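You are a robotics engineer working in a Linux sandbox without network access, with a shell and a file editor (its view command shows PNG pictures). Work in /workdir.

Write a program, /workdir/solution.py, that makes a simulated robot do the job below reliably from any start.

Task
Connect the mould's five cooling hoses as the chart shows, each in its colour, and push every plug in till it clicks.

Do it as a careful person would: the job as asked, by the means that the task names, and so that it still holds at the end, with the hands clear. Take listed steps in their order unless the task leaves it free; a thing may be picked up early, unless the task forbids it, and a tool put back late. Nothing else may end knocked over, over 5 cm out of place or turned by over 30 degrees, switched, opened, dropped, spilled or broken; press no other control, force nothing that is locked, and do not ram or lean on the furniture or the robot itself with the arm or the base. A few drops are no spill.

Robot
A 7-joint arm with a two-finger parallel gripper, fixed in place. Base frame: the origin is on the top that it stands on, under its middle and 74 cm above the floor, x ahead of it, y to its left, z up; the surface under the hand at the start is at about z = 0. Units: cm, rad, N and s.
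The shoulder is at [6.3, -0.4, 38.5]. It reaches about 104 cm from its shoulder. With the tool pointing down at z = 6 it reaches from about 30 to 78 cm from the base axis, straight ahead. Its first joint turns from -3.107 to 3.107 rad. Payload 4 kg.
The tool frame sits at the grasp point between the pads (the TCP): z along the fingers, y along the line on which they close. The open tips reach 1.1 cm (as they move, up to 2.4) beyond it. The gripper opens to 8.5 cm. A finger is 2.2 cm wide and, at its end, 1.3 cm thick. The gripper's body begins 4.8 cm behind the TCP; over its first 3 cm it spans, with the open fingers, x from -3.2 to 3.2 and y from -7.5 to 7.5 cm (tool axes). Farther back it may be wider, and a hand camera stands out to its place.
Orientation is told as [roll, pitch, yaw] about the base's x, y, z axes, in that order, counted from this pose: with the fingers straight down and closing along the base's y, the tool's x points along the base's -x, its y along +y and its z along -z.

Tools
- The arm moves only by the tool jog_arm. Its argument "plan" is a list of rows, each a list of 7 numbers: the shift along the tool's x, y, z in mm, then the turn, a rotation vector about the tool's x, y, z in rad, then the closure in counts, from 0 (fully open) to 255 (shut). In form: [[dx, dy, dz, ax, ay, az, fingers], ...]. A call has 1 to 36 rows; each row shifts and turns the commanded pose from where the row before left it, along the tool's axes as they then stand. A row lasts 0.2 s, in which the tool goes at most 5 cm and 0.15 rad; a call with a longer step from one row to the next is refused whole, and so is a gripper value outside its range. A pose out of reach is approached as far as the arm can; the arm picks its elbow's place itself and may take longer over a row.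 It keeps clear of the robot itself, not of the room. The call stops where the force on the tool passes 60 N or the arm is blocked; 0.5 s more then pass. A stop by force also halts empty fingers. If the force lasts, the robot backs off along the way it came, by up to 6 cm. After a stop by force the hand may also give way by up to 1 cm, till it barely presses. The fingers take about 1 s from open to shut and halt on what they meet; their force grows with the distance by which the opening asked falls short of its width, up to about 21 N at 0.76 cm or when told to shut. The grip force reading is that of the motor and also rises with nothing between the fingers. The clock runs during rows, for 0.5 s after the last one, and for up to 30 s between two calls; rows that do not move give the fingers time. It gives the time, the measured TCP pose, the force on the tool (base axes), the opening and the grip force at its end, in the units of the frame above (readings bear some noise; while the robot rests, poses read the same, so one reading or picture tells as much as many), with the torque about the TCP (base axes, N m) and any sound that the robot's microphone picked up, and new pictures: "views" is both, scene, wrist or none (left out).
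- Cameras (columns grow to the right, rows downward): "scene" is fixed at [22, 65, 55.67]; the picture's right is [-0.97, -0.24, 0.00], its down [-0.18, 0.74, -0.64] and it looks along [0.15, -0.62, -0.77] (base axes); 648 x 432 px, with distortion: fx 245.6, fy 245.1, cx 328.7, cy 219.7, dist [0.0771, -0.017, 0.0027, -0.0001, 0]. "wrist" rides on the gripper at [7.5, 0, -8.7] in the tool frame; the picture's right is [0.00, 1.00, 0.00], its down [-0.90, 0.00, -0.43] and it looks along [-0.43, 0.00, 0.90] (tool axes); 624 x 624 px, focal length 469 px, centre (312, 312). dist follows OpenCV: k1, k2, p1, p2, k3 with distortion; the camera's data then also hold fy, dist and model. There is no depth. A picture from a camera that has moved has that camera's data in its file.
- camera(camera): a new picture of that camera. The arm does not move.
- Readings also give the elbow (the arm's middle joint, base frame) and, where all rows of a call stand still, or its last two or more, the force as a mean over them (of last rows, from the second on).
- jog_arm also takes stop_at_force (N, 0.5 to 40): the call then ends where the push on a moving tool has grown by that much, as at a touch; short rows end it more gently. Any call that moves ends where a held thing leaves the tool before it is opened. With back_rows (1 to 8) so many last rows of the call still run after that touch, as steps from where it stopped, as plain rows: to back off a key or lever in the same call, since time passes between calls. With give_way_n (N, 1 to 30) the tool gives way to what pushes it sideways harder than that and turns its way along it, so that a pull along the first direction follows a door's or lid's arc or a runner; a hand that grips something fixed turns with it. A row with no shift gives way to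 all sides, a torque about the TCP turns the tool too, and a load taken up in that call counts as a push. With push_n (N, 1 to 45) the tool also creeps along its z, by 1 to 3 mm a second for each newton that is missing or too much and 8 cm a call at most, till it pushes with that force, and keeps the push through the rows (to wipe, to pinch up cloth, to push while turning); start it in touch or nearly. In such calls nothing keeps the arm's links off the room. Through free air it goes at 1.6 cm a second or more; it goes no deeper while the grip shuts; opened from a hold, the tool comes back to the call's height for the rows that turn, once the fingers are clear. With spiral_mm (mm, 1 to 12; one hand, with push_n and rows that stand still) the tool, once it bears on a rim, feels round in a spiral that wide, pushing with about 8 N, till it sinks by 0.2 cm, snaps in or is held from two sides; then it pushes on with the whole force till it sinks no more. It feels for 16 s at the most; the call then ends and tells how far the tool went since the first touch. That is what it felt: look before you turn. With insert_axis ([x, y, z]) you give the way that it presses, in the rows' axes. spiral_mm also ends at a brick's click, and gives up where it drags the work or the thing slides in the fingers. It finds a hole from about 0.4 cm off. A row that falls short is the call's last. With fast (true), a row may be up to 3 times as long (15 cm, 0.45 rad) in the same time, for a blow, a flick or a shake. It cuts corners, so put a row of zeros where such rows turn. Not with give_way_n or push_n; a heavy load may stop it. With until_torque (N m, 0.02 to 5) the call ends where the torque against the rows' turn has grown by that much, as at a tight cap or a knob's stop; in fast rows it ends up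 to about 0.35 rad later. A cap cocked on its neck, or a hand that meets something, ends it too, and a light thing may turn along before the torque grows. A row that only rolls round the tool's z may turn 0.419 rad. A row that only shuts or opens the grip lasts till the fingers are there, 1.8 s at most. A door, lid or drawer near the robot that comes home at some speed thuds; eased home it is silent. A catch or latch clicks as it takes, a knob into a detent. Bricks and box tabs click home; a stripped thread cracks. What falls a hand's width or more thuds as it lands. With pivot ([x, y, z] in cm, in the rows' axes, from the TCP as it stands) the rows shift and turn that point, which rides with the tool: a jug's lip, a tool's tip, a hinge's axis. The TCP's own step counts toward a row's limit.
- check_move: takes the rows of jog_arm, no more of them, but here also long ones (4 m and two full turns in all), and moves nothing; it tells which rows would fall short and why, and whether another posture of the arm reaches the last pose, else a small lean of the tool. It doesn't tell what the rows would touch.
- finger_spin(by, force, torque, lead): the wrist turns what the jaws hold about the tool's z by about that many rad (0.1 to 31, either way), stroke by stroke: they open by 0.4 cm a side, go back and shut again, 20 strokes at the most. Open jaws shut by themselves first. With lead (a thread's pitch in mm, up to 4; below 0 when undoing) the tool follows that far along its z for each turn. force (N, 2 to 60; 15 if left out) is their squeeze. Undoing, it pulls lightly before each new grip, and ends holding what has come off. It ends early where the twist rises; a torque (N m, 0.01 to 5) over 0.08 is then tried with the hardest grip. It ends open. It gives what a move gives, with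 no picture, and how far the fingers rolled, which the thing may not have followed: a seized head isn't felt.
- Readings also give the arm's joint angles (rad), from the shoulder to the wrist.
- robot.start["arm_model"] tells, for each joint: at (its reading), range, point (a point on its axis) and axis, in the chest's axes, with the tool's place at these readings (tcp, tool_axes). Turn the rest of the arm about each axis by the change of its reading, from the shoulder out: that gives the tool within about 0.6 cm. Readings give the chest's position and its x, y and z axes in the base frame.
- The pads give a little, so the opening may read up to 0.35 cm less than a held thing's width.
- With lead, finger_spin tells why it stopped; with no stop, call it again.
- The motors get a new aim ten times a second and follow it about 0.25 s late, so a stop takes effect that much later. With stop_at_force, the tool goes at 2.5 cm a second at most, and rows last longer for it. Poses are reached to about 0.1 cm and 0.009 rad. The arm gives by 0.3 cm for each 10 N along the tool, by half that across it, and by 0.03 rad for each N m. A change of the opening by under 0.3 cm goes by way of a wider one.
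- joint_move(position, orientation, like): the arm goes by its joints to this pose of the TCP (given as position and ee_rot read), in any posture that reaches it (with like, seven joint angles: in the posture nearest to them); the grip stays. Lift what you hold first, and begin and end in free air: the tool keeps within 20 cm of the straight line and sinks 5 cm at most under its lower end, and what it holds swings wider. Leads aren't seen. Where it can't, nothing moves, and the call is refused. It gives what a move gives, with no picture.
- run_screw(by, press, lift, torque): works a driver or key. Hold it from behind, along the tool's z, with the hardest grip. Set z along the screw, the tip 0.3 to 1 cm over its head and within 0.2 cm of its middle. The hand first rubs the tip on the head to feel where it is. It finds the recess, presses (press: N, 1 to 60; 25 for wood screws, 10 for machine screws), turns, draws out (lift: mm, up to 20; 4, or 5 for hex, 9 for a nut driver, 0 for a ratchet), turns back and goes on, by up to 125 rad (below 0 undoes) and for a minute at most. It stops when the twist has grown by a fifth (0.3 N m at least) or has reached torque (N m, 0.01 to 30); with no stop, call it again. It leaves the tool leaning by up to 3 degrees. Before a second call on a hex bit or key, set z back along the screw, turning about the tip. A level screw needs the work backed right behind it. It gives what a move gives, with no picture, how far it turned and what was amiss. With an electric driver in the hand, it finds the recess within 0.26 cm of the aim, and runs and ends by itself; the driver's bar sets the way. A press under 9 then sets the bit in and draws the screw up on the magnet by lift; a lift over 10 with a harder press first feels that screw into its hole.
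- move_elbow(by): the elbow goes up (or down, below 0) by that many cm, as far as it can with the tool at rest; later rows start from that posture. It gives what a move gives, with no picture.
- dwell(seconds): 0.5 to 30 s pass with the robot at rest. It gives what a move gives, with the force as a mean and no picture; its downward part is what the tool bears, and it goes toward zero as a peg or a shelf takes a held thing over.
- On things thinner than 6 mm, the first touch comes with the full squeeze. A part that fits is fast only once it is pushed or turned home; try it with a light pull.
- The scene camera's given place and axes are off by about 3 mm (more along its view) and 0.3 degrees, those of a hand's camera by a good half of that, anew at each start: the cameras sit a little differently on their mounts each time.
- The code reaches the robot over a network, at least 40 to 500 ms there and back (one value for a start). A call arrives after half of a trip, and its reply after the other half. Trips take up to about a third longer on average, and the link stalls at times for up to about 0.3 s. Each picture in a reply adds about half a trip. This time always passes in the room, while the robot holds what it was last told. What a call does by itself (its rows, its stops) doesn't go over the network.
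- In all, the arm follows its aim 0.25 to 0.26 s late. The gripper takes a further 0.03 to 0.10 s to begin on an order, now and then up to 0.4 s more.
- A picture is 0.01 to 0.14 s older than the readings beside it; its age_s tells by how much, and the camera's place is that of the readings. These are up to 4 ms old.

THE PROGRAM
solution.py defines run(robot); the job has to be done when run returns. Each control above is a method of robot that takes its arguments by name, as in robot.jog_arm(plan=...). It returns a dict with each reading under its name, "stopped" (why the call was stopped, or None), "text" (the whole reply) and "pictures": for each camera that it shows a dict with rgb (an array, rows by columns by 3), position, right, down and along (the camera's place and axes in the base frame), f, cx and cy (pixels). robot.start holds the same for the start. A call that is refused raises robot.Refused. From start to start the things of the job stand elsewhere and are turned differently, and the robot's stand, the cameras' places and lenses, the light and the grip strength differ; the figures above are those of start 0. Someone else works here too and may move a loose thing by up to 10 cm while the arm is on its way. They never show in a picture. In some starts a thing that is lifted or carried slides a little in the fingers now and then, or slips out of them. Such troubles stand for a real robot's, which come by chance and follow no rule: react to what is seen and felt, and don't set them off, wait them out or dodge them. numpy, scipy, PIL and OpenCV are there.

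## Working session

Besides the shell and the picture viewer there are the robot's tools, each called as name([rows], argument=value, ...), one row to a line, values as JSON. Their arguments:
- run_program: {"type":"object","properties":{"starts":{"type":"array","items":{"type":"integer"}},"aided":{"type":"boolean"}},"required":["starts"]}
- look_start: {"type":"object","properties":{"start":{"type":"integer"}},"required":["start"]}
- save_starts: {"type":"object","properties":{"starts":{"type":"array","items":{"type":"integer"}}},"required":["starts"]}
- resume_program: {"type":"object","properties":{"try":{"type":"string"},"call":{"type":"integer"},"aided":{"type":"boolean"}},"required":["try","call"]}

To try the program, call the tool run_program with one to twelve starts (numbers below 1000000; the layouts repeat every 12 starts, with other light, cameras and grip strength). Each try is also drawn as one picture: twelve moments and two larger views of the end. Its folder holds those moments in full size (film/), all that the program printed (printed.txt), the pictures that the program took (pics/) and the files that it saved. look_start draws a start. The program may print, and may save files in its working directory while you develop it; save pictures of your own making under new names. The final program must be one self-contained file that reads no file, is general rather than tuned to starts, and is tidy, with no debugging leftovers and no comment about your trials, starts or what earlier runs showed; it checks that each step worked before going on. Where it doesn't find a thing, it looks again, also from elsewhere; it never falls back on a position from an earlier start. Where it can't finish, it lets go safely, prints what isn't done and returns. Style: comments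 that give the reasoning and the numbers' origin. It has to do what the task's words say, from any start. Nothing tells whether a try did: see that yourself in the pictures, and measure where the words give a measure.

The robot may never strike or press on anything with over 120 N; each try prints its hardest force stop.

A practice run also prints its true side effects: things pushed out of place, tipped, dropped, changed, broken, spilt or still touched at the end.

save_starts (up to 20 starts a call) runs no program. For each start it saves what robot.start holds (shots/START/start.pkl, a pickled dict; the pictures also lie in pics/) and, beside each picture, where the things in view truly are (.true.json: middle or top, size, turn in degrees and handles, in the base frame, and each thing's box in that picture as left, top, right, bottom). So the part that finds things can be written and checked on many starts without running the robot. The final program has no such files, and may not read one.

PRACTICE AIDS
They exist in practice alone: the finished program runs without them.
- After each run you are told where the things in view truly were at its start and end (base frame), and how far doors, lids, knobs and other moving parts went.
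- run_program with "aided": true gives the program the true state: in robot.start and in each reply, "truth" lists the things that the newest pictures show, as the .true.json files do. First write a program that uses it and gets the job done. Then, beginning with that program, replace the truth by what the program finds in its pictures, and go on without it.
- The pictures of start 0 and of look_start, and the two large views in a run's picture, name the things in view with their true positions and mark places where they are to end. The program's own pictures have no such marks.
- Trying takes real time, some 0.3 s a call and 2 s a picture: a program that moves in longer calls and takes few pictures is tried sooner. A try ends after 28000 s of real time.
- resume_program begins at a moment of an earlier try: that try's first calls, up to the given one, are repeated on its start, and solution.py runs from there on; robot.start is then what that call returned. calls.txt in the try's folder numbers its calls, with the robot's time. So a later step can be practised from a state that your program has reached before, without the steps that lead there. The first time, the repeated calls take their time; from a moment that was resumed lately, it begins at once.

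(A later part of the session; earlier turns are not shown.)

```bash
cd /workdir; cat dev/p4_plug.py
```

```text
# ---------------------------------------------------------------- plugs in pictures

class Plug:
    """A plug's colour, the point where the hose enters it, and its axis towards the tip."""

    def __init__(self, colour, back, axis, score=0.0, socket=None):
        self.colour, self.back, self.axis = colour, np.asarray(back, float), unit(axis)
        self.score, self.socket = score, socket

    def moved(self, p, R):
        return Plug(self.colour, p + R @ self.back, R @ self.axis, self.score, self.socket)

    def in_tool(self, p, R):
        return self.moved(-R.T @ p, R.T)

    def at(self, s):
        return self.back + np.multiply.outer(s, self.axis)

    def apart(self, other):
        ends = np.array([0.0, PLUG_LENGTH])
        return norm(self.at(ends) - other.at(ends)).max()


def outline():
    """Points on the edges of a plug as a camera sees it. Each row holds the place (along the
    plug, sideways, towards the camera), the outward normal (along, sideways) and a weight."""
    def flank(s, radius, weight=1.0):
        return [(s, side * radius, 0, 0, side, weight) for side in (-1, 1)]

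    def ring(s, radius, angles, out, weight):
        return [(s, radius * math.sin(a), radius * math.cos(a), out, 0, weight) for a in angles]

    sleeve = [row for s in (0.9, 1.5, 2.1, 2.7) for row in flank(s, SLEEVE_RADIUS)]
    sleeve += flank(0.3, 0.65) + flank(-0.4, HOSE_RADIUS)
    sleeve += ring(SLEEVE_END, SLEEVE_RADIUS, (-0.7, -0.3, 0.3, 0.7), 1, 1.5)
    sleeve += ring(0.0, 0.58, (-1.1, -0.5, 0.5, 1.1), -1, 1.0)
    brass = flank(3.7, HEX_RADIUS, 0.5) + flank(4.5, NIPPLE_RADIUS) + flank(5.0, NIPPLE_RADIUS)
    brass += ring(SLEEVE_END, SLEEVE_RADIUS, (-0.7, 0.7), -1, 0.5)
    brass += ring(PLUG_LENGTH, 0.3, (-0.5, 0.5), 1, 2.0)
    return np.array(sleeve + brass), len(sleeve)


OUTLINE, SLEEVE_ROWS = outline()


def plug_scores(views, colour, back, axis, reach, sharp=0.0):
    """How well plug poses fit the pictures, from 0 to 1.

    Colours are compared reach cm inside and outside the outline. Highlights and reflections
    blur those, so a share of the score (sharp) can go to any step in the raw picture."""
    s, side, near, out_s, out_side, weight = OUTLINE.T
    total, count = 0.0, 0.0
    for view in views:
        ray = unit(back + 2.7 * axis - view.eye)
        sideways = unit(np.cross(axis, ray))
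        # A tip that points at the camera shows its far rim in outline.
        lift = near * np.where(s == PLUG_LENGTH, np.sign(dot(ray, axis))[:, None], 1)
        frame = np.stack([axis, sideways, np.cross(axis, sideways)], 1)
        points = back[:, None] + np.stack([s + 0 * lift, side + 0 * lift, lift], -1) @ frame
        uv = view.project(points)
        normal = view.project(points + 0.1 * np.c_[out_s, out_side, 0 * s] @ frame) - uv
        length = norm(normal)[..., None] + 1e-6
        step = normal / length * np.maximum(1.2, 10 * reach * length)
        both = np.stack([uv - step, uv + step])
        inside, outside = np.concatenate([lookup(view.maps[colour], both[:, :, :SLEEVE_ROWS]),
                                          lookup(view.maps["brass"], both[:, :, SLEEVE_ROWS:])], -1)
        fit = inside - outside
        if sharp:
            inside, outside = lookup(view.rgb, np.stack([uv - normal / length, uv + normal / length]))
            contrast = norm(inside - outside) / (norm(inside + outside) + 0.15)
            fit = (1 - sharp) * fit + sharp * 1.5 * contrast / (contrast + 0.15)
        seen = weight * view.shows(points, uv) / weight.sum()
        total, count = total + (seen * fit).sum(1), count + seen.sum(1)
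    return total / np.maximum(count, min(2, len(views)))


def climb(score, x, spread, rounds, rng):
    """Random search for the best score near x, narrowing as the best samples gather."""
    scatter = np.diag(spread)
    for _ in range(rounds):
        tries = x + rng.standard_normal((100, len(x))) @ scatter
        best = tries[np.argsort(-score(tries))[:14]]
        steps, x = best - x, best.mean(0)
        scatter = np.linalg.cholesky(0.7 * steps.T @ steps / 14 + 0.3 * scatter.T @ scatter).T
    return x


def fit_plug(views, plug, stages):
    """Refine a plug's pose. A stage is (reach, sharp) for plug_scores and a search radius."""
    rng = np.random.default_rng(0)
    views = [view for view in views if view.shows(plug.at(np.array([0.0, 2.7, 5.0]))).any()] or views
    for reach, sharp, radius in stages:
        middle, axis, turns = plug.at(2.7), plug.axis, np.array(square_to(plug.axis))

        def pose(x):
            tilted = unit(axis + x[:, 3:] @ turns)
            return middle + x[:, :3] - 2.7 * tilted, tilted

        def score(x):
            back, tilted = pose(x)
            sunk = np.maximum(0, 0.7 - back[:, 2] - tilted[:, 2] * np.array([[0.75], [HEX_END]])).max(0)
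            return plug_scores(views, plug.colour, back, tilted, reach, sharp) - 0.5 * sunk

        back, axis = pose(climb(score, np.zeros(5), radius * np.array([1, 1, 1, 0.4, 0.4]), 6, rng)[None])
        plug = Plug(plug.colour, back[0], axis[0])
    plug.score = plug_scores(views, plug.colour, plug.back[None], plug.axis[None], 0.25)[0]
    return plug


ROUGH = ((0.35, 0.0, 0.5), (0.15, 0.0, 0.2))
FINE = ((0.4, 0.0, 0.6), (0.15, 0.0, 0.2), (0.1, 0.6, 0.07))


def fit_held(view, plug, R):
    """Refine the pose of a plug between the pads, which leave it only their own plane.

    One picture tells its distance by its length, but its tilt only faintly, so it is taken
    to have stayed as it was unless the picture says otherwise."""
    rng, flat = np.random.default_rng(0), R[:, 1]
    frame = np.array([plug.axis, np.cross(flat, plug.axis), flat])

    def pose(x):
        axis = unit(plug.axis + x[:, 3:] @ frame[1:])
        return plug.at(2.2) + x[:, :3] @ frame - 2.2 * axis, axis

    def score(x, reach, sharp):
        unlikely = np.log1p((x / [0.4, 0.12, 0.12, 0.015, 0.03]) ** 2).sum(1)
        return plug_scores([view], plug.colour, *pose(x), reach, sharp) - 0.012 * unlikely

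    slides = np.arange(-2.0, 2.1, 0.1)[:, None] * np.eye(5)[0]
    x = slides[score(slides, 0.3, 0.0).argmax()]
    for reach, sharp, radius in ((0.25, 0.0, 0.3), (0.12, 0.5, 0.2), (0.1, 0.75, 0.1)):
        x = climb(lambda y: score(y, reach, sharp), x, radius * np.array([0.6, 1, 0.3, 0.3, 0.1]), 9, rng)
    back, axis = pose(x[None])
    return Plug(plug.colour, back[0], axis[0], plug_scores([view], plug.colour, back, axis, 0.25)[0])


def sphere(count):
    """Directions spread evenly on a spiral."""
    z = 1 - (2 * np.arange(count) + 1) / count
    return heading(2.39996 * np.arange(count)) * np.sqrt(1 - z * z)[:, None] + z[:, None] * UP


def share(views, name, points):
    """The part of the pictures showing these points in which they are of that colour."""
    seen = np.array([view.shows(points) for view in views])
    return (seen * [view.at(name, points) for view in views]).sum(0) / np.maximum(seen.sum(0), 2)


def plug_guesses(views, sockets):
    """Rough plug poses, the best first: brass that the pictures agree on, a sleeve behind it."""
    spots = [np.zeros((0, 3))]
    for view in views:
        blobs = view.maps["fitting"]
        peaks = np.argwhere((blobs > 0.45) & (blobs == cv2.dilate(blobs, np.ones((9, 9)))))[:150, ::-1]
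        if len(peaks):
            along = view.on_level(peaks[:, None], np.arange(0.75, 25, 0.3)[:, None])
            spots.append(along[np.arange(len(peaks)), share(views, "fitting", along).argmax(1)])
    spots = np.concatenate(spots)
    spots = spots[norm((spots[:, None] - (sockets - UP)) * [1, 1, 0.8]).min(-1) > 1.5]
    if not len(spots):
        return []
    agreed, kept = share(views, "fitting", spots), []
    for i in np.argsort(-agreed):
        if agreed[i] > 0.3 and (not kept or norm(spots[kept] - spots[i]).min() > 0.7):
            kept.append(i)
    spots, axes, guesses = spots[kept[:120]], sphere(200), []
    behind = spots[:, None, None] - axes[:, None] * np.array([[1.8], [3.0]])
    for colour in COLOURS if kept else ():
        sleeve = (share(views, colour, behind) * (behind[..., 2] > 0.1)).mean(-1)
        spot, way = np.nonzero((sleeve > 0.45) & (sleeve >= np.sort(sleeve, 1)[:, -6, None]))
        if len(spot):
            spot, way, s = np.tile(spot, 3), np.tile(way, 3), np.repeat([3.5, 4.1, 4.7], len(spot))
            back = spots[spot] - s[:, None] * axes[way]
            scores = plug_scores(views, colour, back, axes[way], 0.45)
            best = [max(np.flatnonzero(spot == i), key=scores.__getitem__) for i in set(spot)]
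            guesses += [Plug(colour, back[i], axes[way[i]], scores[i]) for i in best if scores[i] > 0.22]
    return sorted(guesses, key=lambda guess: -guess.score)


# ---------------------------------------------------------------- hoses in pictures

STRIDE = 1.5  # of a traced hose
SURE = 0.42  # a hose that is plain in the pictures comes to a price of 0.1 to 0.3, a lost one to over 0.5


def trail_maps(view):
    """For each colour, the price of a hose's centre line at each pixel: 0 on the middle of a
    thin stripe of it, 1 on plain ground, between on wide fields and under other hoses."""
    masks = {c: cv2.morphologyEx((view.maps[c] > 0.5).astype(np.uint8), cv2.MORPH_CLOSE, np.ones((3, 3)))
             for c in COLOURS}
    anything = cv2.dilate(np.maximum.reduce([*masks.values(), view.maps["fitting"] > 0.3]), np.ones((3, 3)))
    for colour, mask in masks.items():
        inside = cv2.distanceTransform(mask, cv2.DIST_L2, 5)
        outside = cv2.distanceTransform(1 - mask, cv2.DIST_L2, 5)
        widest = cv2.dilate(inside, np.ones((13, 13)))
        price = np.where(mask, 0.4 * (1 - inside / np.maximum(widest, 1)), np.minimum(0.4 + outside / 8, 1))
        price = np.where(mask & (widest > 12), 0.35, np.where(anything, np.minimum(price, 0.6), price))
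        view.maps[colour + " trail"] = cv2.GaussianBlur(price.astype(np.float32), (0, 0), 1.0)


def trail_price(views, colour, points):
    total, count = 0.0, 0.0
    for view in views:
        uv = view.project(points)
        seen = view.shows(points, uv)
        total, count = total + seen * lookup(view.maps[colour + " trail"], uv), count + seen
    # What fewer than two pictures show is neither ruled out nor confirmed.
    missing = np.maximum(0, 2.2 - count)
    return (total + 0.7 * missing) / (count + missing)


def rank_in_cell(keys):
    """For each row, how many earlier rows round to the same whole numbers."""
    cells = np.round(keys).astype(np.int64) @ (997 ** np.arange(keys.shape[1]))
    order = np.argsort(cells, kind="stable")
    rank = np.empty(len(cells), int)
    rank[order] = np.arange(len(cells)) - np.searchsorted(cells[order], cells[order])
    return rank


def trace(views, plug, room, goal=None):
    """Follow the hose from a plug for its whole length, keeping the best ways at each stride.

    goal is the far plug, if known. Gives the ways, each running two strides on into the
    far plug, and their mean prices."""
    rng = np.random.default_rng(0)
    ways, heads, bends, prices = plug.back[None, None], -plug.axis[None], np.zeros((1, 3)), np.zeros(1)
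    strides = round(HOSE_LENGTH[plug.colour] / STRIDE)
    stride = HOSE_LENGTH[plug.colour] / strides
    for left in range(strides - 1, -3, -1):
        parent = np.repeat(np.arange(len(ways)), max(8, 2400 // len(ways)))
        # A springy hose changes its bend but slowly.
        change = rng.standard_normal((len(parent), 3)) * rng.choice([0.08, 0.25], (len(parent), 1))
        head = unit(heads[parent] + 0.7 * bends[parent] + change)
        bend, point = head - heads[parent], ways[parent, -1] + head * stride
        price = prices[parent] + trail_price(views, plug.colour, point)
        price += 0.6 * dot(bend, bend) + 1.4 * norm(bend - 0.7 * bends[parent]) ** 2
        price += 2 * np.maximum(0, 0.3 - np.minimum(point[:, 2], room.distance(point) + 0.5))
        price += 0.2 * np.maximum(0, point[:, 2] - 14 - 0.4 * HOSE_LENGTH[plug.colour])  # no arch is higher
        ahead = np.maximum(0, norm(point - goal.back) - stride * abs(left) - 1.5) if goal else 0.0
        # No place may hold many ways, so that both branches at a crossing live on.
        keep = np.argsort(price + ahead)
        keep = keep[rank_in_cell(np.c_[point / 0.3, head / 0.25][keep]) == 0]
        keep = keep[rank_in_cell(point[keep] / 1.5) < 20][:300]
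        ways = np.concatenate([ways[parent[keep]], point[keep, None]], 1)
        heads, bends, prices = head[keep], bend[keep], price[keep]
    return ways, prices / (strides + 2)


class Hose:
    """A hose as the pictures show it: its centre line, a Plug at either end (a seated one
    first), a price that tells how poorly they show it, and the share of it that they bear out."""

    def __init__(self, line, plugs, price, shown=1.0):
        self.line, self.plugs, self.price, self.shown = line, plugs, price, shown
        self.colour, self.seated = plugs[0].colour, sum(plug.socket is not None for plug in plugs)
        self.plain = price < SURE and min(plug.score for plug in plugs) > 0.45
        self.curled = norm(line[-1] - line[0]) < 0.55 * HOSE_LENGTH[self.colour] and not self.seated

    def moved(self, p, R):
        return Hose(self.line @ R.T + p, [plug.moved(p, R) for plug in self.plugs], self.price)

    def spine(self):
        """Points about a stride apart from sleeve to sleeve, as many for all hoses of a colour."""
        line = resample(np.r_[[self.plugs[0].at(2.2)], self.line, [self.plugs[1].at(2.2)]], 0.1)
        return line[np.linspace(0, len(line) - 1, round(HOSE_LENGTH[self.colour] / STRIDE) + 4).astype(int)]

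    def tangents(self):
        return unit(np.gradient(self.spine(), axis=0))

    def body(self):
        """Balls (x, y, z, radius) that fill the hose and its plugs."""
        s = np.array([0.6, 1.3, 2.0, 2.7, 3.5, 4.3, 5.0])
        line = resample(self.line, 0.5)
        return np.concatenate([np.c_[line, np.full(len(line), HOSE_RADIUS)]] + [
            np.c_[plug.at(s), np.where(s < HEX_END, 0.8, NIPPLE_RADIUS)] for plug in self.plugs])


def seated(colour, name, sockets):
    """The plug that is home in a socket: its hex rests on the mouth."""
    return Plug(colour, sockets[name] + HEX_END * UP, -UP, 0.85, name)


def curve(plugs, bulge):
    """A hose that leaves both plugs in line with them, as a Bezier curve; bulge sets its length."""
    t = np.linspace(0, 1, 25)[:, None]
    a, b, c, d = plugs[0].back, plugs[0].at(-bulge), plugs[1].at(-bulge), plugs[1].back
    return (1 - t) ** 3 * a + 3 * t * (1 - t) * ((1 - t) * b + t * c) + t ** 3 * d


def guessed(plugs):
    """The hose between two plugs as it would run by itself."""
    length = HOSE_LENGTH[plugs[0].colour]
    lines = [curve(plugs, bulge) for bulge in np.linspace(0.1, 0.8, 22) * length]
    return Hose(min(lines, key=lambda line: abs(norm(np.diff(line, axis=0)).sum() - length)), plugs, 0.5)


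def drooping(plug, way):
    """The hose from a seated plug as it would come to rest towards a level direction."""
    span, dip = TAIL[plug.colour]
    back = plug.back * [1, 1, 0] + span * way + (0.8 + 5 * math.sin(dip)) * UP
    return guessed([plug, Plug(plug.colour, back, way * math.cos(dip) - UP * math.sin(dip))])


def loose_plugs(views, sockets):
    tried, plugs = [], []
    for guess in plug_guesses(views, sockets):
        if len(tried) < 22 and not (any(p.colour == guess.colour and p.apart(guess) < 1.5 for p in tried) or any(
                p.score > 0.7 and norm(p.at(3.8) - guess.at(3.8)) < 1.2 for p in tried)):
            tried.append(fit_plug(views, guess, ROUGH))
    for plug in sorted(tried, key=lambda p: -p.score):
        if plug.score > 0.4 and all(norm(plug.at(3.8) - other.at(3.8)) > 1.1 for other in plugs):
            plugs.append(plug)
    return plugs


def far_plug(views, colour, ways, prices):
    """The plug that best ends one of the traced ways; its score is 0 where none is seen."""
    # The strides don't measure the length exactly, so it may sit a little either way.
    way, shift = np.repeat(np.arange(len(ways)), 5), np.tile([-1.6, -0.8, 0, 0.8, 1.6], len(ways))
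    axis = unit(ways[way, -1] - ways[way, -3])
    back = ways[way, -3] + shift[:, None] * axis
    best = (plug_scores(views, colour, back, axis, 0.45) - 4 * prices[way]).argmax()
    far = fit_plug(views, Plug(colour, back[best], axis[best]), ROUGH)
    return far if far.score > 0.3 else Plug(colour, ways[way[best], -3], axis[best])


def hose_options(views, room, plug, ends, known):
    """The hose from a plug to each of the ends that it may have; known if there is but one."""
    ways, prices = trace(views, plug, room, ends[0] if known else None)
    if not known:
        far = far_plug(views, plug.colour, ways, prices)
        ends = ends + [far] * all(far.apart(end) > 2 for end in ends)
    for end in ends:
        miss = np.maximum(0, norm(ways[:, -3] - end.back) - 1.2) + norm(unit(ways[:, -1] - ways[:, -3]) - end.axis)
        best = (prices + 0.05 * miss).argmin()
        if miss[best] < 4:
            line = np.r_[ways[best, :-3], [end.back]]
            price = prices[best] + 0.05 * miss[best] + 0.2 * (1.7 - plug.score - end.score)
            shown = np.cumsum(0.45 - trail_price(views, plug.colour, line)).argmax() / (len(line) - 1)
            yield Hose(line[::-1], [end, plug], price) if end.socket else Hose(line, [plug, end], price, shown)


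def seen_again(views, hose):
    """A hose of the last look, priced by the new pictures; a fresh trace is to be preferred."""
    plugs = [plug if plug.socket else fit_plug(views, plug, ROUGH[1:]) for plug in hose.plugs]
    price = trail_price(views, hose.colour, hose.line).mean() + 0.2 * (1.7 - sum(plug.score for plug in plugs)) + 0.12
    return Hose(hose.line, plugs, min(price, 0.48) if hose.seated == 2 else price)


def find_hoses(views, room, sockets, home, before):
    """All hoses that the pictures show; home names the sockets that have their plugs."""
    def gain(choice):
        total = sum(0.6 + 0.3 * hose.seated - hose.price for hose in choice)
        for one, other in itertools.combinations(choice, 2):
            if any(norm(a.at(2.7) - b.at(2.7)) < 1.1 for a in one.plugs for b in other.plugs):
                return -1.0
            total -= 0.4 * np.mean(cKDTree(resample(one.line, 0.3)).query(other.line)[0] < 0.5)
        return total

    def names(plugs):
        return {plug.socket for plug in plugs if plug.socket}

    plugs, hoses = loose_plugs(views, np.array(list(sockets.values()))), []
    for colour in COLOURS:
        lines = [[seated(colour, name, sockets) for name in line[1:] if name in home]
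                 for line in CHART if line[0] == colour]
        ends = [line[0] for line in lines if len(line) == 1]
        wanted = sum(2 - len(line) for line in lines)
        ends += [plug for plug in plugs if plug.colour == colour][:wanted + bool(wanted)]
        options = [seen_again(views, hose) for hose in before if hose.colour == colour
                   and (hose.plain or hose.seated == 2) and names(hose.plugs) in map(names, lines)]
        for line in lines:
            if len(line) == 2:
                options += [guessed(line), *hose_options(views, room, line[0], line[1:], True),
                            *hose_options(views, room, line[1], line[:1], True)]
        for plug in ends:
            partners = [end for end in ends if end is not plug and not (end.socket and plug.socket)]
            options += hose_options(views, room, plug, partners, False)
        choices = (choice for size in range(len(lines) + 1) for choice in itertools.combinations(options, size))
        # No more hoses can lie loose than the chart has lines not yet begun.
        hoses += max((choice for choice in choices if sum(not hose.seated for hose in choice) <= lines.count([])), key=gain)
    return hoses
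```

```bash
cd /workdir; cat dev/p7_plan.py
```

```text
# ---------------------------------------------------------------- choosing the next move

DEPTH = PLUG_LENGTH - HEX_END  # of a seated nipple
# A plug to take and the socket for it. risk is the part of the price that moving the hose first could save.
Connect = namedtuple("Connect", "price risk hose end name hold lean")
# A hose to take at one Pose, lift by rise and lay down at another; descent holds the places,
# counted from that one, by which the hand comes down.
Shift = namedtuple("Shift", "price hose hold rise descent drop tether")


def reachable(planner, p, R, price):
    """Postures for poses that the hand can come to along its fingers, their pose's index and price."""
    kin = planner.kin
    q, owner = kin.postures(p, R) if len(p) else (np.zeros((0, 7)), np.zeros(0, int))
    if not len(q):
        return q, owner, price[owner]
    steps, good = kin.slide(q, (p - 7 * R[:, :, 2])[owner], R[owner])
    good &= (kin.room_to_limits(q) > 0.12) & (planner.gaps(steps[:, -1])[0] > 0.8)
    return q[good], owner[good], (price[owner] + kin.strain(q))[good]


def distinct(q, price, count):
    """The indices of the cheapest postures that aren't much alike."""
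    kept = []
    for i in np.argsort(price):
        if len(kept) < count and np.isfinite(price[i]) and all(norm(q[i] - q[k]) > 0.6 for k in kept):
            kept.append(i)
    return kept


def way_in(planner, hold):
    """For Arm.travel: the way to 7 cm short of a hold."""
    return lambda start: planner.route(start, hold.p[None] - 7 * hold.R[:, 2], hold.R[None], near=hold.q)


class Carriage:
    """The ways in which a plug, held so, can be brought upright before its socket.

    legs holds for each way the postures to go through, prices their prices, and falls the
    direction in which the hose will then leave the socket."""

    def __init__(self, station, hose, end, name, held):
        far, mouth, kin = hose.plugs[1 - end], station.sockets[name], station.arm.kin
        # The short hose hangs clear of the bench from its first plug; the long ones drag their tails.
        hangs = not hose.seated and HOSE_LENGTH[hose.colour] < 30
        reach = HOSE_LENGTH[hose.colour] - 3 if hose.seated else np.inf
        self.planner = station.planner(PLUG_GRIP, hose, held, Tether(far.back, reach, 0.1 if hangs else 1.0))
        side = np.radians(np.arange(15, 166, 15))  # where the hand stands; the front is at 90 degrees
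        R = stood_up(held, station.yaw + side + math.pi)
        tip, outward = held.at(PLUG_LENGTH), heading(station.yaw + side)
        if hangs:  # it falls to where its plug last leant: make that in front of the mould, off the hand
            falls = heading(station.yaw + np.radians(np.where(side < 1.5, 128, 52)))
        else:
            falls = unit((far.back - mouth) * [1, 1, 0]) + 0 * outward
        # A hose that leaves on the hand's side comes to lie on the fingers; a whole arch rises above them.
        apart = np.arccos(np.clip(dot(outward, falls), -1, 1))
        price = (0.4 if hose.seated else 1.0) * (2.5 * np.maximum(0, 1.5 - apart) + 6 * np.maximum(0, 0.7 - apart))
        price += 0.8 * np.abs(side - math.pi / 2) + self.tightness(mouth - R @ tip, R)
        clear = np.flatnonzero(np.isfinite(price))
        q, owner, price = reachable(self.planner, (mouth - R @ tip)[clear], R[clear], price[clear])
        owner, legs, good = clear[owner], [], True
        # The plug is measured again 7 cm before the socket, where its hose doesn't hide it.
        stops = [(mouth + 2 * UP + 7 * outward, R)]
        if hangs:
            stops.append((mouth + 8 * UP + 10 * outward, spin(0.55 * np.cross(UP, falls)) @ R))
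        for at, R in stops if len(q) else ():
            steps, reached = kin.slide(q, (at - R @ tip)[owner], R[owner])
            q, good = steps[:, -1], good & reached & (self.planner.gaps(steps)[0].min(1) > 0.3)
            legs.insert(0, q)
        self.legs = np.stack(legs, 1)[good] if legs else np.zeros((0, 1, 7))
        self.prices, self.falls = (price[good], falls[owner[good]]) if legs else (price, falls[:0])

    def tightness(self, p, R):
        """A price for what is near the hand as it pushes the plug in and leaves it."""
        balls, room = np.r_[finger_balls(READY), HAND_BALLS], self.planner.room
        stops = np.stack([p - DEPTH * UP, p + UP, p + UP - 3.5 * R[:, :, 2], p + UP - 7 * R[:, :, 2]], 1)
        centres = place(balls, stops, R[:, None])
        hard = (room.clearance(centres, balls[:, 3]) + 0.6 * (balls[:, 3] < 0.7)).min((1, 2))
        soft = room.hose_gap(centres, balls[:, 3]).min((1, 2))
        return np.where(hard > 0.3, 2 * np.maximum(0, 0.8 - hard) + 0.8 * np.maximum(0, 1 - soft), np.inf)

    def route(self, start):
        return self.planner.plan(start, self.legs[:, 0], self.prices)

    def start(self, q):
        """The lift from the posture in which the plug is taken and the Route from there, or None."""
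        lift = self.planner.way_out(q, 9, UP)
        route = lift and self.route(lift[1])
        return route and (lift[0], route)


class Chooser:
    """Weighs what can be done next. Whatever it gives has a clear way from beginning to end."""

    def __init__(self, station):
        self.station, self.kin = station, station.arm.kin
        self.misses = []  # (what, where) of the holds tried since a plug was last seated
        self.catches = Counter()  # by colour, how often a hose didn't come along

    def missed(self, what, point):
        return sum(norm(point - where) < 2 for kind, where in self.misses if kind == what)

    def choose(self):
        station = self.station
        # A hose that has held back three times is trapped, and isn't forced.
        trapped = [colour for colour in COLOURS if self.catches[colour] >= 3]
        due = [(hose, names) for hose, names in station.due() if hose.colour not in trapped]
        if not due:
            raise Stuck(f"a {trapped[0]} hose is trapped" if trapped else "the next hose isn't to be seen")
        shifts = sum(kind == "shift" for kind, _ in self.misses)
        # A loose hose on the blocks would be caught under the arches, and the tail of a curled
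        # one may fall any way, so these are laid out straight first.
        for hose in station.hoses if len(station.home) % 2 == 0 and shifts < 3 else ():
            if not hose.seated and hose.price < SURE + 0.1 and hose.colour not in trapped:
                untidy = station.astray(hose) or hose.curled and any(hose is other for other, _ in due)
                move = untidy and self.shift(hose)
                if move:
                    return move
        best = self.connect(due)
        if best is None or best.risk > 3.5 + 1.5 * shifts:
            hoses = {id(hose): hose for hose, _ in due}.values()
            move = min(filter(None, map(self.shift, hoses)), key=lambda move: move.price, default=None)
            if move and (best is None or move.price + 1 < best.risk):
                return move
        if best is None:
            raise Stuck("no plug can be reached")
        return best

    # Seating a plug.

    def connect(self, due):
        """The cheapest Connect, or None. Ways are worked out only as long as they can still win."""
        plans, best = [], None
        for hose, names in due:
            # The tail of a hose that is begun mustn't be mixed up with a plug of its twin.
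            twins = sum(line[0] == hose.colour and not self.station.home.issuperset(line[1:]) for line in CHART) > 1
            if hose.price < (SURE + 0.05 if hose.seated and twins else SURE + 0.2):
                plans += [plan for end in range(hose.seated, 2) if hose.plugs[end].score > 0
                          for plan in self.holds_for(hose, end, names)]
        planner = self.station.planner(READY)
        for least, plan, carriage in sorted(plans, key=lambda entry: entry[0])[:24]:
            if best and least > best.price - 0.5:
                break
            start = carriage.start(plan.hold.q)
            log('  prove', plan.hose.colour, plan.end, plan.name, 'least %.1f risk %.1f' % (least, plan.risk), start and 'total %.1f' % (plan.price + start[1].price))
            if start and (best is None or plan.price + start[1].price < best.price):
                if way_in(planner, plan.hold)(self.station.arm.q):
                    best = plan._replace(price=plan.price + start[1].price)
        return best

    def holds_for(self, hose, end, names):
        """For good holds on a plug: the least whole price, the Connect without its way, the Carriage."""
        station, plug = self.station, hose.plugs[end]
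        p, R, price, lean = plug_holds(station.room(hose, plug.at(2.7)), plug)
        # At the edge of the arm's reach, a socket may be served at one lean alone.
        tried = (np.arange(len(p)) < 24) | (rank_in_cell(np.degrees(lean)[:, None]) < 8)
        p, R, lean = p[tried], R[tried], lean[tried]
        q, owner, price = reachable(station.planner(READY), p, R, price[tried])
        price = price + 3.0 * self.missed("connect", plug.at(2.7)) + 6 * max(0.0, hose.price - 0.35)
        for name in names if len(q) else ():
            extra, least, carriages = self.aftermath(hose, end, name, names), np.full(len(q), np.inf), {}
            for value in np.unique(lean[owner]):
                some = np.flatnonzero(lean[owner] == value)
                carriage = carriages[value] = Carriage(station, hose, end, name, plug.in_tool(p[owner[some[0]]], R[owner[some[0]]]))
                if len(carriage.legs):
                    least[some] = (0.6 * norm(q[some, None] - carriage.legs[:, 0]) + carriage.prices).min(1)
            for i in distinct(q, price + least, 7):
                k = owner[i]
                plan = Connect(price[i] + extra, price[i] + 0.3 * extra, hose, end, name, Pose(p[k], R[k], q[i]), lean[k])
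                yield plan.price + least[i], plan, carriages[lean[k]]

    def prospect(self, room, plug):
        """The price of the best hold that the arm would have on a plug; 6 if it had none."""
        p, R, price, _ = plug_holds(room, plug, LEANS[[0, 3, 5]], ROLLS[:24:2])
        return min([6.0, *reachable(self.station.planner(READY), p[:5], R[:5], price[:5])[2]])

    def aftermath(self, hose, end, name, names):
        """A price for what seating a hose's first plug does to its tail and to other hoses."""
        if hose.seated:
            return 0.0
        station, far, mouth = self.station, hose.plugs[1 - end], self.station.sockets[name]
        line, price = resample(hose.line, 0.3), 0.0
        for other in station.hoses:
            if other is not hose and not other.seated:
                apart, index = cKDTree(line[:, :2]).query(resample(other.line, 0.3)[:, :2])
                over = (resample(other.line, 0.3)[:, 2] - line[index, 2])[apart < 0.4]
                price += 2.0 * (len(over) > 0 and over.max() > 0.3)  # it would be lifted along
        if HOSE_LENGTH[hose.colour] < 30:
            # Its sockets are neighbours: a plug in the nearer stands between the arm and the other.
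            return price + 1.5 * any(norm(mouth) < norm(station.sockets[other]) for other in names)
        # A tail that has to be pushed may buckle and end anywhere; one that is drawn follows.
        way, along = (far.back - mouth) * [1, 1, 0], unit((far.back - hose.plugs[end].back) * [1, 1, 0])
        price += 0.25 * max(0.0, TAIL[hose.colour][0] - way @ along - 3)
        tail = drooping(seated(hose.colour, name, station.sockets), unit(way)).plugs[1]
        over_edge = max(0.0, station.local(tail.at(PLUG_LENGTH))[1] - station.edge - 1)
        return price + 0.6 * self.prospect(station.room(hose), tail) + 0.7 * over_edge

    # Moving a hose so that its plugs lie free.

    def layings(self, hose):
        """(price, turn, Hose) for the best places to lay a hose down, the cheapest first.

        A hose with a seated plug is swung round that plug, a loose one is laid along the bench."""
        station, room, spine = self.station, self.station.room(hose), hose.spine()
        flat = station.tidy(hose)
        if hose.seated:
            pivot = hose.plugs[0].back
            way = unit((spine[round(hose.shown * (len(spine) - 1))] - pivot) * [1, 1, 0])
            shape = hose if flat else drooping(hose.plugs[0], way)
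            now = wrap(bearing(way) - station.yaw - math.pi / 2)  # counted from the front
            motions = [(turn, pivot) for turn in np.radians(np.arange(-78, 79, 6)) - now if abs(turn) > 0.08 or not flat]
        else:
            middle, length = len(spine) // 2, HOSE_LENGTH[hose.colour]
            pivot = spine[middle] * [1, 1, 0]
            way = unit(((spine[-1] - spine[0]) if flat else spine[middle + 1] - spine[middle - 1]) * [1, 1, 0])
            ends = [Plug(hose.colour, pivot + 0.8 * UP + sign * length / 2 * way, sign * way) for sign in (-1, 1)]
            shape = hose if flat else guessed(ends)
            square = wrap(2 * (station.yaw - bearing(way))) / 2
            turns = (0, 0.15, -0.15) if flat else (0, math.pi)
            motions = [(square + turn, station.world((u, v, 0))) for turn in turns
                       for u in (-18, -11, -4) for v in (11, 14, 17, 20, 23)]
        rated = []
        for turn, at in motions:
            new = shape.moved(at - spin(UP * turn) @ pivot, spin(UP * turn))
            v = station.local(new.body()[:, :3])[:, 1]
            price = 0.03 * new.plugs[1].apart(shape.plugs[1]) + max(0.0, v.max() - station.edge + 1)
            price += 0.0 if hose.seated else 0.5 * max(0.0, 9 - v.min())
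            for plug in new.plugs[hose.seated:] if price < 6 else ():
                # It won't land exactly there, so the places to either side count too.
                for side in (-1.5, 0, 1.5):
                    near = plug.moved(side * square_to(plug.axis)[0], np.eye(3))
                    price += min([6.0, *plug_holds(room, near, LEANS[[0, 3]], ROLLS[:24:3])[2]]) / 5 / (2 - hose.seated)
            rated.append((price, turn, new))
        best = []
        for price, turn, new in sorted(rated, key=lambda entry: entry[0]):
            if len(best) >= 8 and price > best[0][0]:
                break
            price += 0.4 * np.mean([self.prospect(room, plug) for plug in new.plugs[hose.seated:]])
            best = sorted(best + [(price, turn, new)], key=lambda entry: entry[0])
        return best

    def pinches(self, hose, prices):
        """The best holds on a hose, given a price for each point of its spine: poses, prices, points."""
        spine, room = hose.spine(), self.station.room(hose)
        usable = np.arange(6 * hose.seated, round(hose.shown * (len(spine) - 1)) + (1 if hose.shown == 1 else -1))
        # A thin hose turns to fit the pads, so they may be set askew to keep the hand off a block.
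        index, sign, askew = (grid.ravel() for grid in np.meshgrid(usable, (-1, 1), (0, -0.5, 0.5)))
        axes = sign[:, None] * (spin(askew[:, None] * UP) @ hose.tangents()[index, :, None])[..., 0]
        p, R, which, lean, depth = holds(room, spine[index], axes, LEANS[[0, 3, 5]], ROLLS[:24:3], 1.5)
        index = index[which]
        price = crowding(room, p, R) + prices[index] + np.abs(askew[which]) + 0.5 * lean + 2 * self.missed("shift", p)
        # A traced hose may lie 1 cm lower than it seems; the pads should reach past it even so.
        price += 3 * np.maximum(0, 0.25 - depth - np.clip(spine[index, 2] - HOSE_RADIUS, 0, 1) * R[:, 2, 2] / np.cos(lean))
        order = [i for i in np.argsort(price) if price[i] < np.inf][:200]
        return p[order], R[order], price[order], index[order]

    def shift(self, hose):
        """The best Shift for a hose, or None.

        A loose hose that doesn't lie tidily is hauled: taken near one end, drawn up till it hangs
        free, and laid down lengthwise like a rope. Any other is carried much as it lies."""
        station, spine = self.station, hose.spine()
        room, planner = station.room(hose), station.planner(READY)
        hauled = not hose.seated and not station.tidy(hose)
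        along = STRIDE * np.arange(len(spine))
        to_end = np.minimum(along, along[::-1])
        # The farther from the pinch, the more a plug lags behind.
        lag = along[::-1] if hose.seated else 0.6 * (to_end.max() - to_end)
        if hose.shown * (len(spine) - 1) < 6 * hose.seated + 2:
            return None
        p, R, price, index = self.pinches(hose, 0.2 * np.abs(to_end - 7) if hauled else 0.15 * lag)
        moves = []
        for worth, turn, new in self.layings(hose)[:6 if hauled else 4] if len(p) else ():
            turns = carrying(hose.tangents()[index], new.tangents()[index]) if hauled else spin(UP * turn)
            p1, R1 = new.spine()[index] + (turns @ (p - spine[index])[..., None])[..., 0], turns @ R
            p1[:, 2] = np.maximum(p1[:, 2], 1.1 - place(finger_balls(READY), 0 * p1, R1)[..., 2].min(1))
            total = price + np.minimum(crowding(room, p1 + UP, R1), 9) + 1.5 * hauled * norm(turn_between(R, R1))
            best = np.argsort(total)[:30]
            q, owner, total = reachable(planner, p[best], R[best], total[best])
            if not len(q):
                continue
            owner = best[owner]
            steps, good = self.kin.slide(q, p1[owner], R1[owner])
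            good &= planner.gaps(steps[:, -1])[0] > 0
            for k in distinct(q, np.where(good, total, np.inf), 5):
                i, drop = owner[k], Pose(p1[owner[k]], R1[owner[k]], steps[k, -1])
                # 5 cm clear the other hoses, and more does if a tail droops beyond the pinch.
                # From behind the blocks, a tail has to pass over them.
                rise = max(5.0, hose.seated * max(3 + 0.6 * min(lag[index[i]], 15), station.astray(hose) * (28 - p[i, 2])))
                tether = Tether(hose.plugs[0].back, along[index[i]] - 4, 1.0) if hose.seated else Tether(p[i], np.inf, 0.0)
                while rise > 4 and norm(p[i] + rise * UP - tether.point) > tether.reach:
                    rise -= 1
                descent, short = self.descent(hose, index[i], new, drop) if hauled else ([min(rise, 10) * UP], 0.0)
                move = Shift(worth + 0.3 * total[k] + 0.1 * short, hose, Pose(p[i], R[i], q[k]), rise, descent, drop, tether)
                if move.price < min([np.inf] + [other.price for other in moves]):
                    if self.way_over(move, q[k]) and way_in(planner, move.hold)(station.arm.q):
                        log('  shift', hose.colour, 'price %.1f %.1f' % (worth, total[k]), 'turn %.0f rise %.0f' % (math.degrees(norm(turn_between(R[i], R1[i]))), rise), station.local(p[i]), '->', station.local(p1[i]), *['haul', index[i], descent[0] @ station.axes, 'short %.0f' % short] * hauled)
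                        moves.append(move)
                        break
            if moves and not hauled:
                break
        return moves[-1] if moves else None

    def descent(self, hose, i, new, drop):
        """A Shift's descent for a hose that is hauled by its spine's point i, and by how much the
        arm's reach leaves it too low."""
        spine = hose.spine()
        before = np.arange(len(spine)) < i
        to_tip = STRIDE * np.where(before, i, len(spine) - 1 - i) + 3  # on each point's side of the pinch
        # Held level, the long side hangs out by half its length and down by 0.7 of it.
        trailing = to_tip.max()
        back = 0.5 * trailing * new.tangents()[i] * (-1 if 2 * i > len(spine) else 1)
        # What lies on or behind the blocks must be drawn over them, or over the arch that it rests on.
        reach = np.sqrt(np.maximum(0, (0.9 * to_tip) ** 2 - norm((spine - drop.p - back)[:, :2]) ** 2))
        needed = (np.maximum(spine[:, 2], 10) + reach - drop.p[2])[self.station.local(spine)[:, 1] < 3]
        heights = needed.max(initial=0.7 * trailing) - np.arange(0, 24, 4)
        height = heights[self.kin.slide(drop.q, drop.p + back + heights[:, None] * UP, drop.R)[1].argmax()]
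        return [back + height * UP, back + min(height, 0.7 * trailing) * UP, 6 * UP], heights[0] - height

    def way_over(self, move, q):
        """A Shift's Planner, its lift from the posture q and, for Arm.travel, its way on; or None."""
        planner, (p, R, near) = self.station.planner(HOSE_GRIP, move.hose, tether=move.tether), move.drop

        def find(start):
            return planner.route(start, p[None] + move.descent[0], R[None], near=near)

        lift = planner.way_out(q, move.rise, UP)
        return lift and find(lift[1]) and (planner, lift[0], find)
```

```bash
cd /workdir; cat dev/p8_job.py
```

```text
# ---------------------------------------------------------------- the work

class Job:
    PATIENCE = 9  # moves in a row that seat no plug
    ON_SLEEVE = (1.25, 1.66)  # a held sleeve reads 1.4 to 1.55 cm; more is the hex or a plug gripped askew

    def __init__(self, robot):
        self.arm = Arm(robot)
        self.station = Station(self.arm)
        self.chooser = Chooser(self.station)
        self.taken = None  # for what is in the fingers: the Pose at which it was taken, and its Planner

    def work(self):
        arm, station = self.arm, self.station
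        arm.line(arm.p + 8 * UP, step=4)
        station.survey(station.find())
        most = idle = troubles = vain = 0
        while len(station.home) < 2 * len(CHART):
            if idle >= self.PATIENCE:
                raise Stuck("the work doesn't get on")
            move = None
            try:
                move = self.chooser.choose()
                (self.connect if isinstance(move, Connect) else self.shift)(move)
                troubles = vain = 0
            except (Stuck, arm.robot.Refused) as trouble:
                troubles, vain = troubles + 1, 0 if move else vain + 1
                if vain >= 3:  # three looks in a row have shown nothing to try
                    raise
                if isinstance(trouble, Caught):
                    self.chooser.catches[move.hose.colour] += 1
                print(f"Looking again: {trouble}.")
                log('TROUBLE', trouble); log_scene(self)
                self.let_go()
            idle, most = (0 if len(station.home) > most else idle + 1), max(most, len(station.home))
            station.survey(widely=troubles > 1)

    def grip(self, p, R, slack, openings):
        """Come in along the fingers to within slack of a pose, shut them, and check what they hold."""
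        arm = self.arm
        arm.line(p - 3 * R[:, 2], R, stop_at_force=12)
        if not arm.stopped:
            arm.line(p, R, step=0.35, rest=1, stop_at_force=8)
        if not arm.stopped and norm(p - arm.p) > 0.07:
            arm.nudge(p - arm.p, stop_at_force=8)
        log('  at grip', arm.R.T @ (arm.p - p), arm.stopped)
        if norm(p - arm.p) > slack:
            raise Stuck("something is in the fingers' way")
        arm.fingers(0)
        log('  opening', arm.opening)
        if not openings[0] < arm.opening < openings[1]:
            raise Stuck("the fingers didn't close on what they were to take")

    def shift(self, move):
        """Take a hose and lay it down elsewhere."""
        arm = self.arm
        log('SHIFT', move.hose.colour)
        self.chooser.misses.append(("shift", move.hold.p))
        arm.fingers(READY)
        arm.travel(way_in(self.station.planner(READY), move.hold))
        self.grip(move.hold.p, move.hold.R, 1.2, (0.4, 1.9))  # the hose reads 0.65 cm, a hex 1.8
        way = self.chooser.way_over(move, arm.q)
        if not way:
            raise NoWay("there is no clear way for the hose")
        self.carry(move.hose, *way, by_feel=len(move.descent) > 1)
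        for offset in move.descent[1:]:
            log_scene(self)
            arm.draw(move.drop.p + offset, move.drop.R)
        arm.line(move.drop.p, move.drop.R, step=1.0, stop_at_force=6)
        self.release()

    def carry(self, hose, planner, lift, find, by_feel=False):
        """Lift what the fingers hold and take it along a Route; always by feel if it was caught before."""
        arm = self.arm
        self.taken = (Pose(arm.p, arm.R, arm.q), planner)
        arm.draw(arm.p + lift)
        return arm.travel(find, by_feel or self.chooser.catches[hose.colour] > 0)

    def release(self):
        """Open a little, so as to catch nothing beside the fingers, and draw them back."""
        arm = self.arm
        self.taken = None
        arm.fingers(READY + 0.5)
        arm.line(arm.p - 7 * arm.R[:, 2])

    def connect(self, move):
        """Take a plug, carry it to its socket and seat it."""
        arm, station, (_, _, hose, end, name, _, _) = self.arm, self.station, move
        log('CONNECT', hose.colour, end, name, 'price %.1f risk %.1f lean %.0f' % (move.price, move.risk, math.degrees(move.lean)))
        self.chooser.misses.append(("connect", hose.plugs[end].at(2.7)))
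        held = self.take(move)
        carriage = Carriage(station, hose, end, name, held)
        start = carriage.start(arm.q)
        if not start:
            raise NoWay(f"there is no clear way to socket {name}")
        way = self.carry(hose, carriage.planner, start[0], carriage.route).index
        for posture in carriage.legs[way, 1:]:
            arm.read(arm.robot.dwell(seconds=2.0))  # the hanging hose swings to its side
            arm.follow(np.linspace(arm.q, posture, 5))
        outward, fall = -unit(arm.R[:, 2] * [1, 1, 0]), carriage.falls[way]
        log('  side %.0f fall %.0f' % tuple(np.degrees(wrap(bearing(np.array([outward, fall])) - station.yaw))))
        self.seat(self.check_held(held), held, name)
        log_scene(self)
        station.home.add(name)
        self.chooser.misses.clear()
        self.chooser.catches[hose.colour] = min(1, self.chooser.catches[hose.colour])
        plug = seated(hose.colour, name, station.sockets)
        station.hoses.remove(hose)
        station.hoses.append(guessed([hose.plugs[0], plug]) if hose.seated else drooping(plug, fall))
        self.release()
        self.leave(outward, -(fall - outward * (fall @ outward)) / max(0.3, norm(np.cross(fall, outward))), hose.seated)
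        log_scene(self)

    def leave(self, outward, aside, arched):
        """Take the hand away from a hose that may lie on it: level, and to the side away from it.

        Unless the hose is a finished arch, the hand then rises by feel. If it is held back, it
        has the hose on it after all, and tries another side."""
        arm, start = self.arm, self.arm.p
        for length, side in ((10, 0.9), (14, -0.9), (20, 0.0)):
            self.withdraw(length, outward + 0.2 * UP + side * aside)
            if arched:
                return
            low = arm.p
            self.withdraw(22, UP + 0.4 * outward, stop_at_force=6)
            log('  leave', self.station.local(low), self.station.local(arm.p), bool(arm.stopped))
            if "force" not in (arm.stopped or ""):
                return
            log('HELD BACK'); log_scene(self)
            arm.line(low)
            arm.line(start)
        raise Stuck("a hose lies on the hand")

    def withdraw(self, length, liked, **options):
        way = self.station.planner(self.arm.opening).way_out(self.arm.q, length, liked)
        if way:
            self.arm.line(self.arm.p + way[0], **options)

    def take(self, move):
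        """Measure a plug from two places near it, grip it, and give its pose in the tool's frame."""
        arm, station, (p, R, q), plug = self.arm, self.station, move.hold, move.hose.plugs[move.end]
        roll, back = (grid.ravel() for grid in np.meshgrid([0.45, -0.45, 0.28, -0.28], [9.0, 14.0]))
        rolled = spin(roll[:, None] * plug.axis)
        aside = plug.back + rolled @ (p - plug.back) - back[:, None] * (rolled @ R[:, 2])
        planner, views = station.planner(READY), []
        arm.fingers(READY)
        with contextlib.suppress(NoWay):  # one picture will do, if less well
            arm.travel(lambda start: planner.route(start, aside, rolled @ R, 0.1 * back - 3 * np.abs(roll), q))
            views.append(station.picture())
        arm.travel(way_in(planner, move.hold))
        views.append(station.picture())
        seen = fit_plug(views, plug, FINE)
        log_plug(self, 'close', seen, plug, views)
        if seen.score < 0.4 or seen.apart(plug) > 1.8:
            raise Stuck("the plug isn't where it was")
        # Measured from so near, the plug's place needs less to spare than when the hold was chosen.
        ps, Rs, price, _ = plug_holds(station.room(move.hose, plug.at(2.7)), seen, [move.lean], grace=0.12)
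        if not len(ps) or norm(turn_between(R, Rs)).min() > 0.5:
            raise Stuck("the plug lies too tight")
        best = (price + 8 * norm(turn_between(R, Rs))).argmin()
        self.grip(ps[best], Rs[best], 0.6, self.ON_SLEEVE)
        return centred(seen.in_tool(arm.p, arm.R))

    def check_held(self, held):
        """The held plug as it sits now: it may have slid."""
        arm = self.arm
        view = self.station.picture(fingers_hide=False)
        seen = fit_held(view, held.moved(arm.p, arm.R), arm.R)
        log_plug(self, 'held', seen, held.moved(arm.p, arm.R), [view])
        if arm.opening < 1.1 or seen.score < 0.3:
            raise Stuck("the plug has slipped out of the fingers")
        seen = seen.in_tool(arm.p, arm.R)
        # Farther out, the pads would bear on the sleeve's tapered end and let the plug pivot.
        if abs((seen.back - held.back) @ held.axis) > 0.65:
            raise Stuck("the plug has slid in the fingers")
        return seen

    def seat(self, seen, proper, name):
        """Push the held plug into its socket till it clicks, and try it.

        seen is the plug as the last picture shows it in the fingers, proper as they took it."""
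        arm, mouth, held = self.arm, self.station.sockets[name], centred(seen)
        inward = unit(arm.R[:, 2] * [1, 1, 0])
        R = stood_up(held, bearing(inward[None]))[0]

        def tip():
            return arm.p + arm.R @ held.at(PLUG_LENGTH) - mouth

        def push(length, force):
            arm.line(arm.p - length * UP, step=0.1, stop_at_force=force)
            log('  push', force, tip(), arm.heard, bool(arm.stopped))
            return "snap" in arm.heard

        arm.line(mouth + 1.5 * UP - R @ held.at(PLUG_LENGTH), R, step=1.5)
        # The picture and the grip tell the tip's place about equally well, and least well along
        # the fingers. Each poke goes where the bore most likely is, given those that missed.
        spots = np.stack(np.meshgrid(*[np.linspace(-0.8, 0.8, 33)] * 2), -1).reshape(-1, 2)
        odds = (1 + norm(spots / [0.3, 0.15]) ** 2) ** -2
        middle = R @ (held.at(PLUG_LENGTH) - (seen.at(PLUG_LENGTH) + proper.at(PLUG_LENGTH)) / 2)
        spots = middle * [1, 1, 0] + spots @ np.array([inward, np.cross(UP, inward)])

        def drawn_in(at):  # the socket's lead-in takes a tip that is 0.2 cm off
            return ramp(norm((spots - at[..., None, :])[..., :2]), 0.26, 0.14)

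        catchment = drawn_in(spots)
        for _ in range(14):
            aim = spots[(catchment @ odds).argmax()] + 0.4 * UP
            if tip()[2] < 0.2:
                arm.line(arm.p + (0.4 - tip()[2]) * UP, R, step=0.6)
            arm.line(arm.p + aim - tip(), R, step=0.6)
            arm.nudge((aim - tip()) * [1, 1, 0])
            clicked = push(1.5, 9)
            if clicked or tip()[2] < -0.45:
                break
            odds *= 1 - 0.95 * drawn_in(tip())
        else:
            raise Stuck(f"the plug didn't find socket {name}")
        # The catch takes at 13 to 17 N. More is no use once the fingers have slid down the plug.
        clicked = clicked or push(2.4, 20) or (tip()[2] > -DEPTH - 0.8 and push(2.4, 32))
        if not clicked:
            # It jams if it sits askew in the fingers. The socket holds it upright while they take it anew.
            depth, held, R = min(-tip()[2], 1.0), proper, stood_up(proper, bearing(inward[None]))[0]
            arm.fingers(READY)
            arm.line(mouth - depth * UP - R @ held.at(PLUG_LENGTH), R, step=0.3, rest=1, stop_at_force=8)
            arm.fingers(0)
            log('  regrip', arm.opening)
            if not (self.ON_SLEEVE[0] < arm.opening < self.ON_SLEEVE[1] and (push(2.4, 20) or push(2.4, 32))):
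                raise Stuck(f"the plug didn't click in socket {name}")
        # A locked plug holds the hand back; a loose one comes out with under 2 N.
        arm.line(arm.p + 1.5 * UP, step=0.1, stop_at_force=5)
        log('  pull', tip(), arm.heard, arm.stopped)
        if not arm.stopped or arm.opening < 1.1:
            raise Stuck(f"the plug isn't locked in socket {name}")
        push(1.5, 10)  # back through the catch's play

    def let_go(self):
        """Lay what is held back where it was taken, open the fingers and take the hand away."""
        arm = self.arm
        if self.taken and arm.opening > 0.4:
            (p, R, q), planner = self.taken
            with contextlib.suppress(Stuck):
                if any(norm(arm.p - at) < 5 for at in self.station.sockets.values()):
                    arm.line(arm.p + 3 * UP, step=0.3, stop_at_force=8)  # out of the socket first
                    if arm.stopped:
                        raise Stuck("the plug is held fast")
                if norm(arm.p - p) > 10:
                    arm.travel(lambda start: planner.route(start, p[None] + 8 * UP, R[None], near=q))
                arm.line(p + 0.3 * UP, R, step=1.0, stop_at_force=6)
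        self.taken = None
        if arm.closure == 255:
            arm.fingers(READY + 0.5)
        if arm.p[2] < 28:
            self.withdraw(8, -arm.R[:, 2])


def run(robot):
    job = Job(robot)
    try:
        job.work()
    except (Stuck, robot.Refused) as trouble:
        print(f"Giving up: {trouble}.")
        log('GIVING UP', trouble)
        job.let_go()
    for colour, *names in CHART:
        if not job.station.home.issuperset(names):
            print(f"Not done: the {colour} hose from {names[0]} to {names[1]}.")
    log('END', sorted(job.station.home), 'cpu %.0f' % time.process_time())
```

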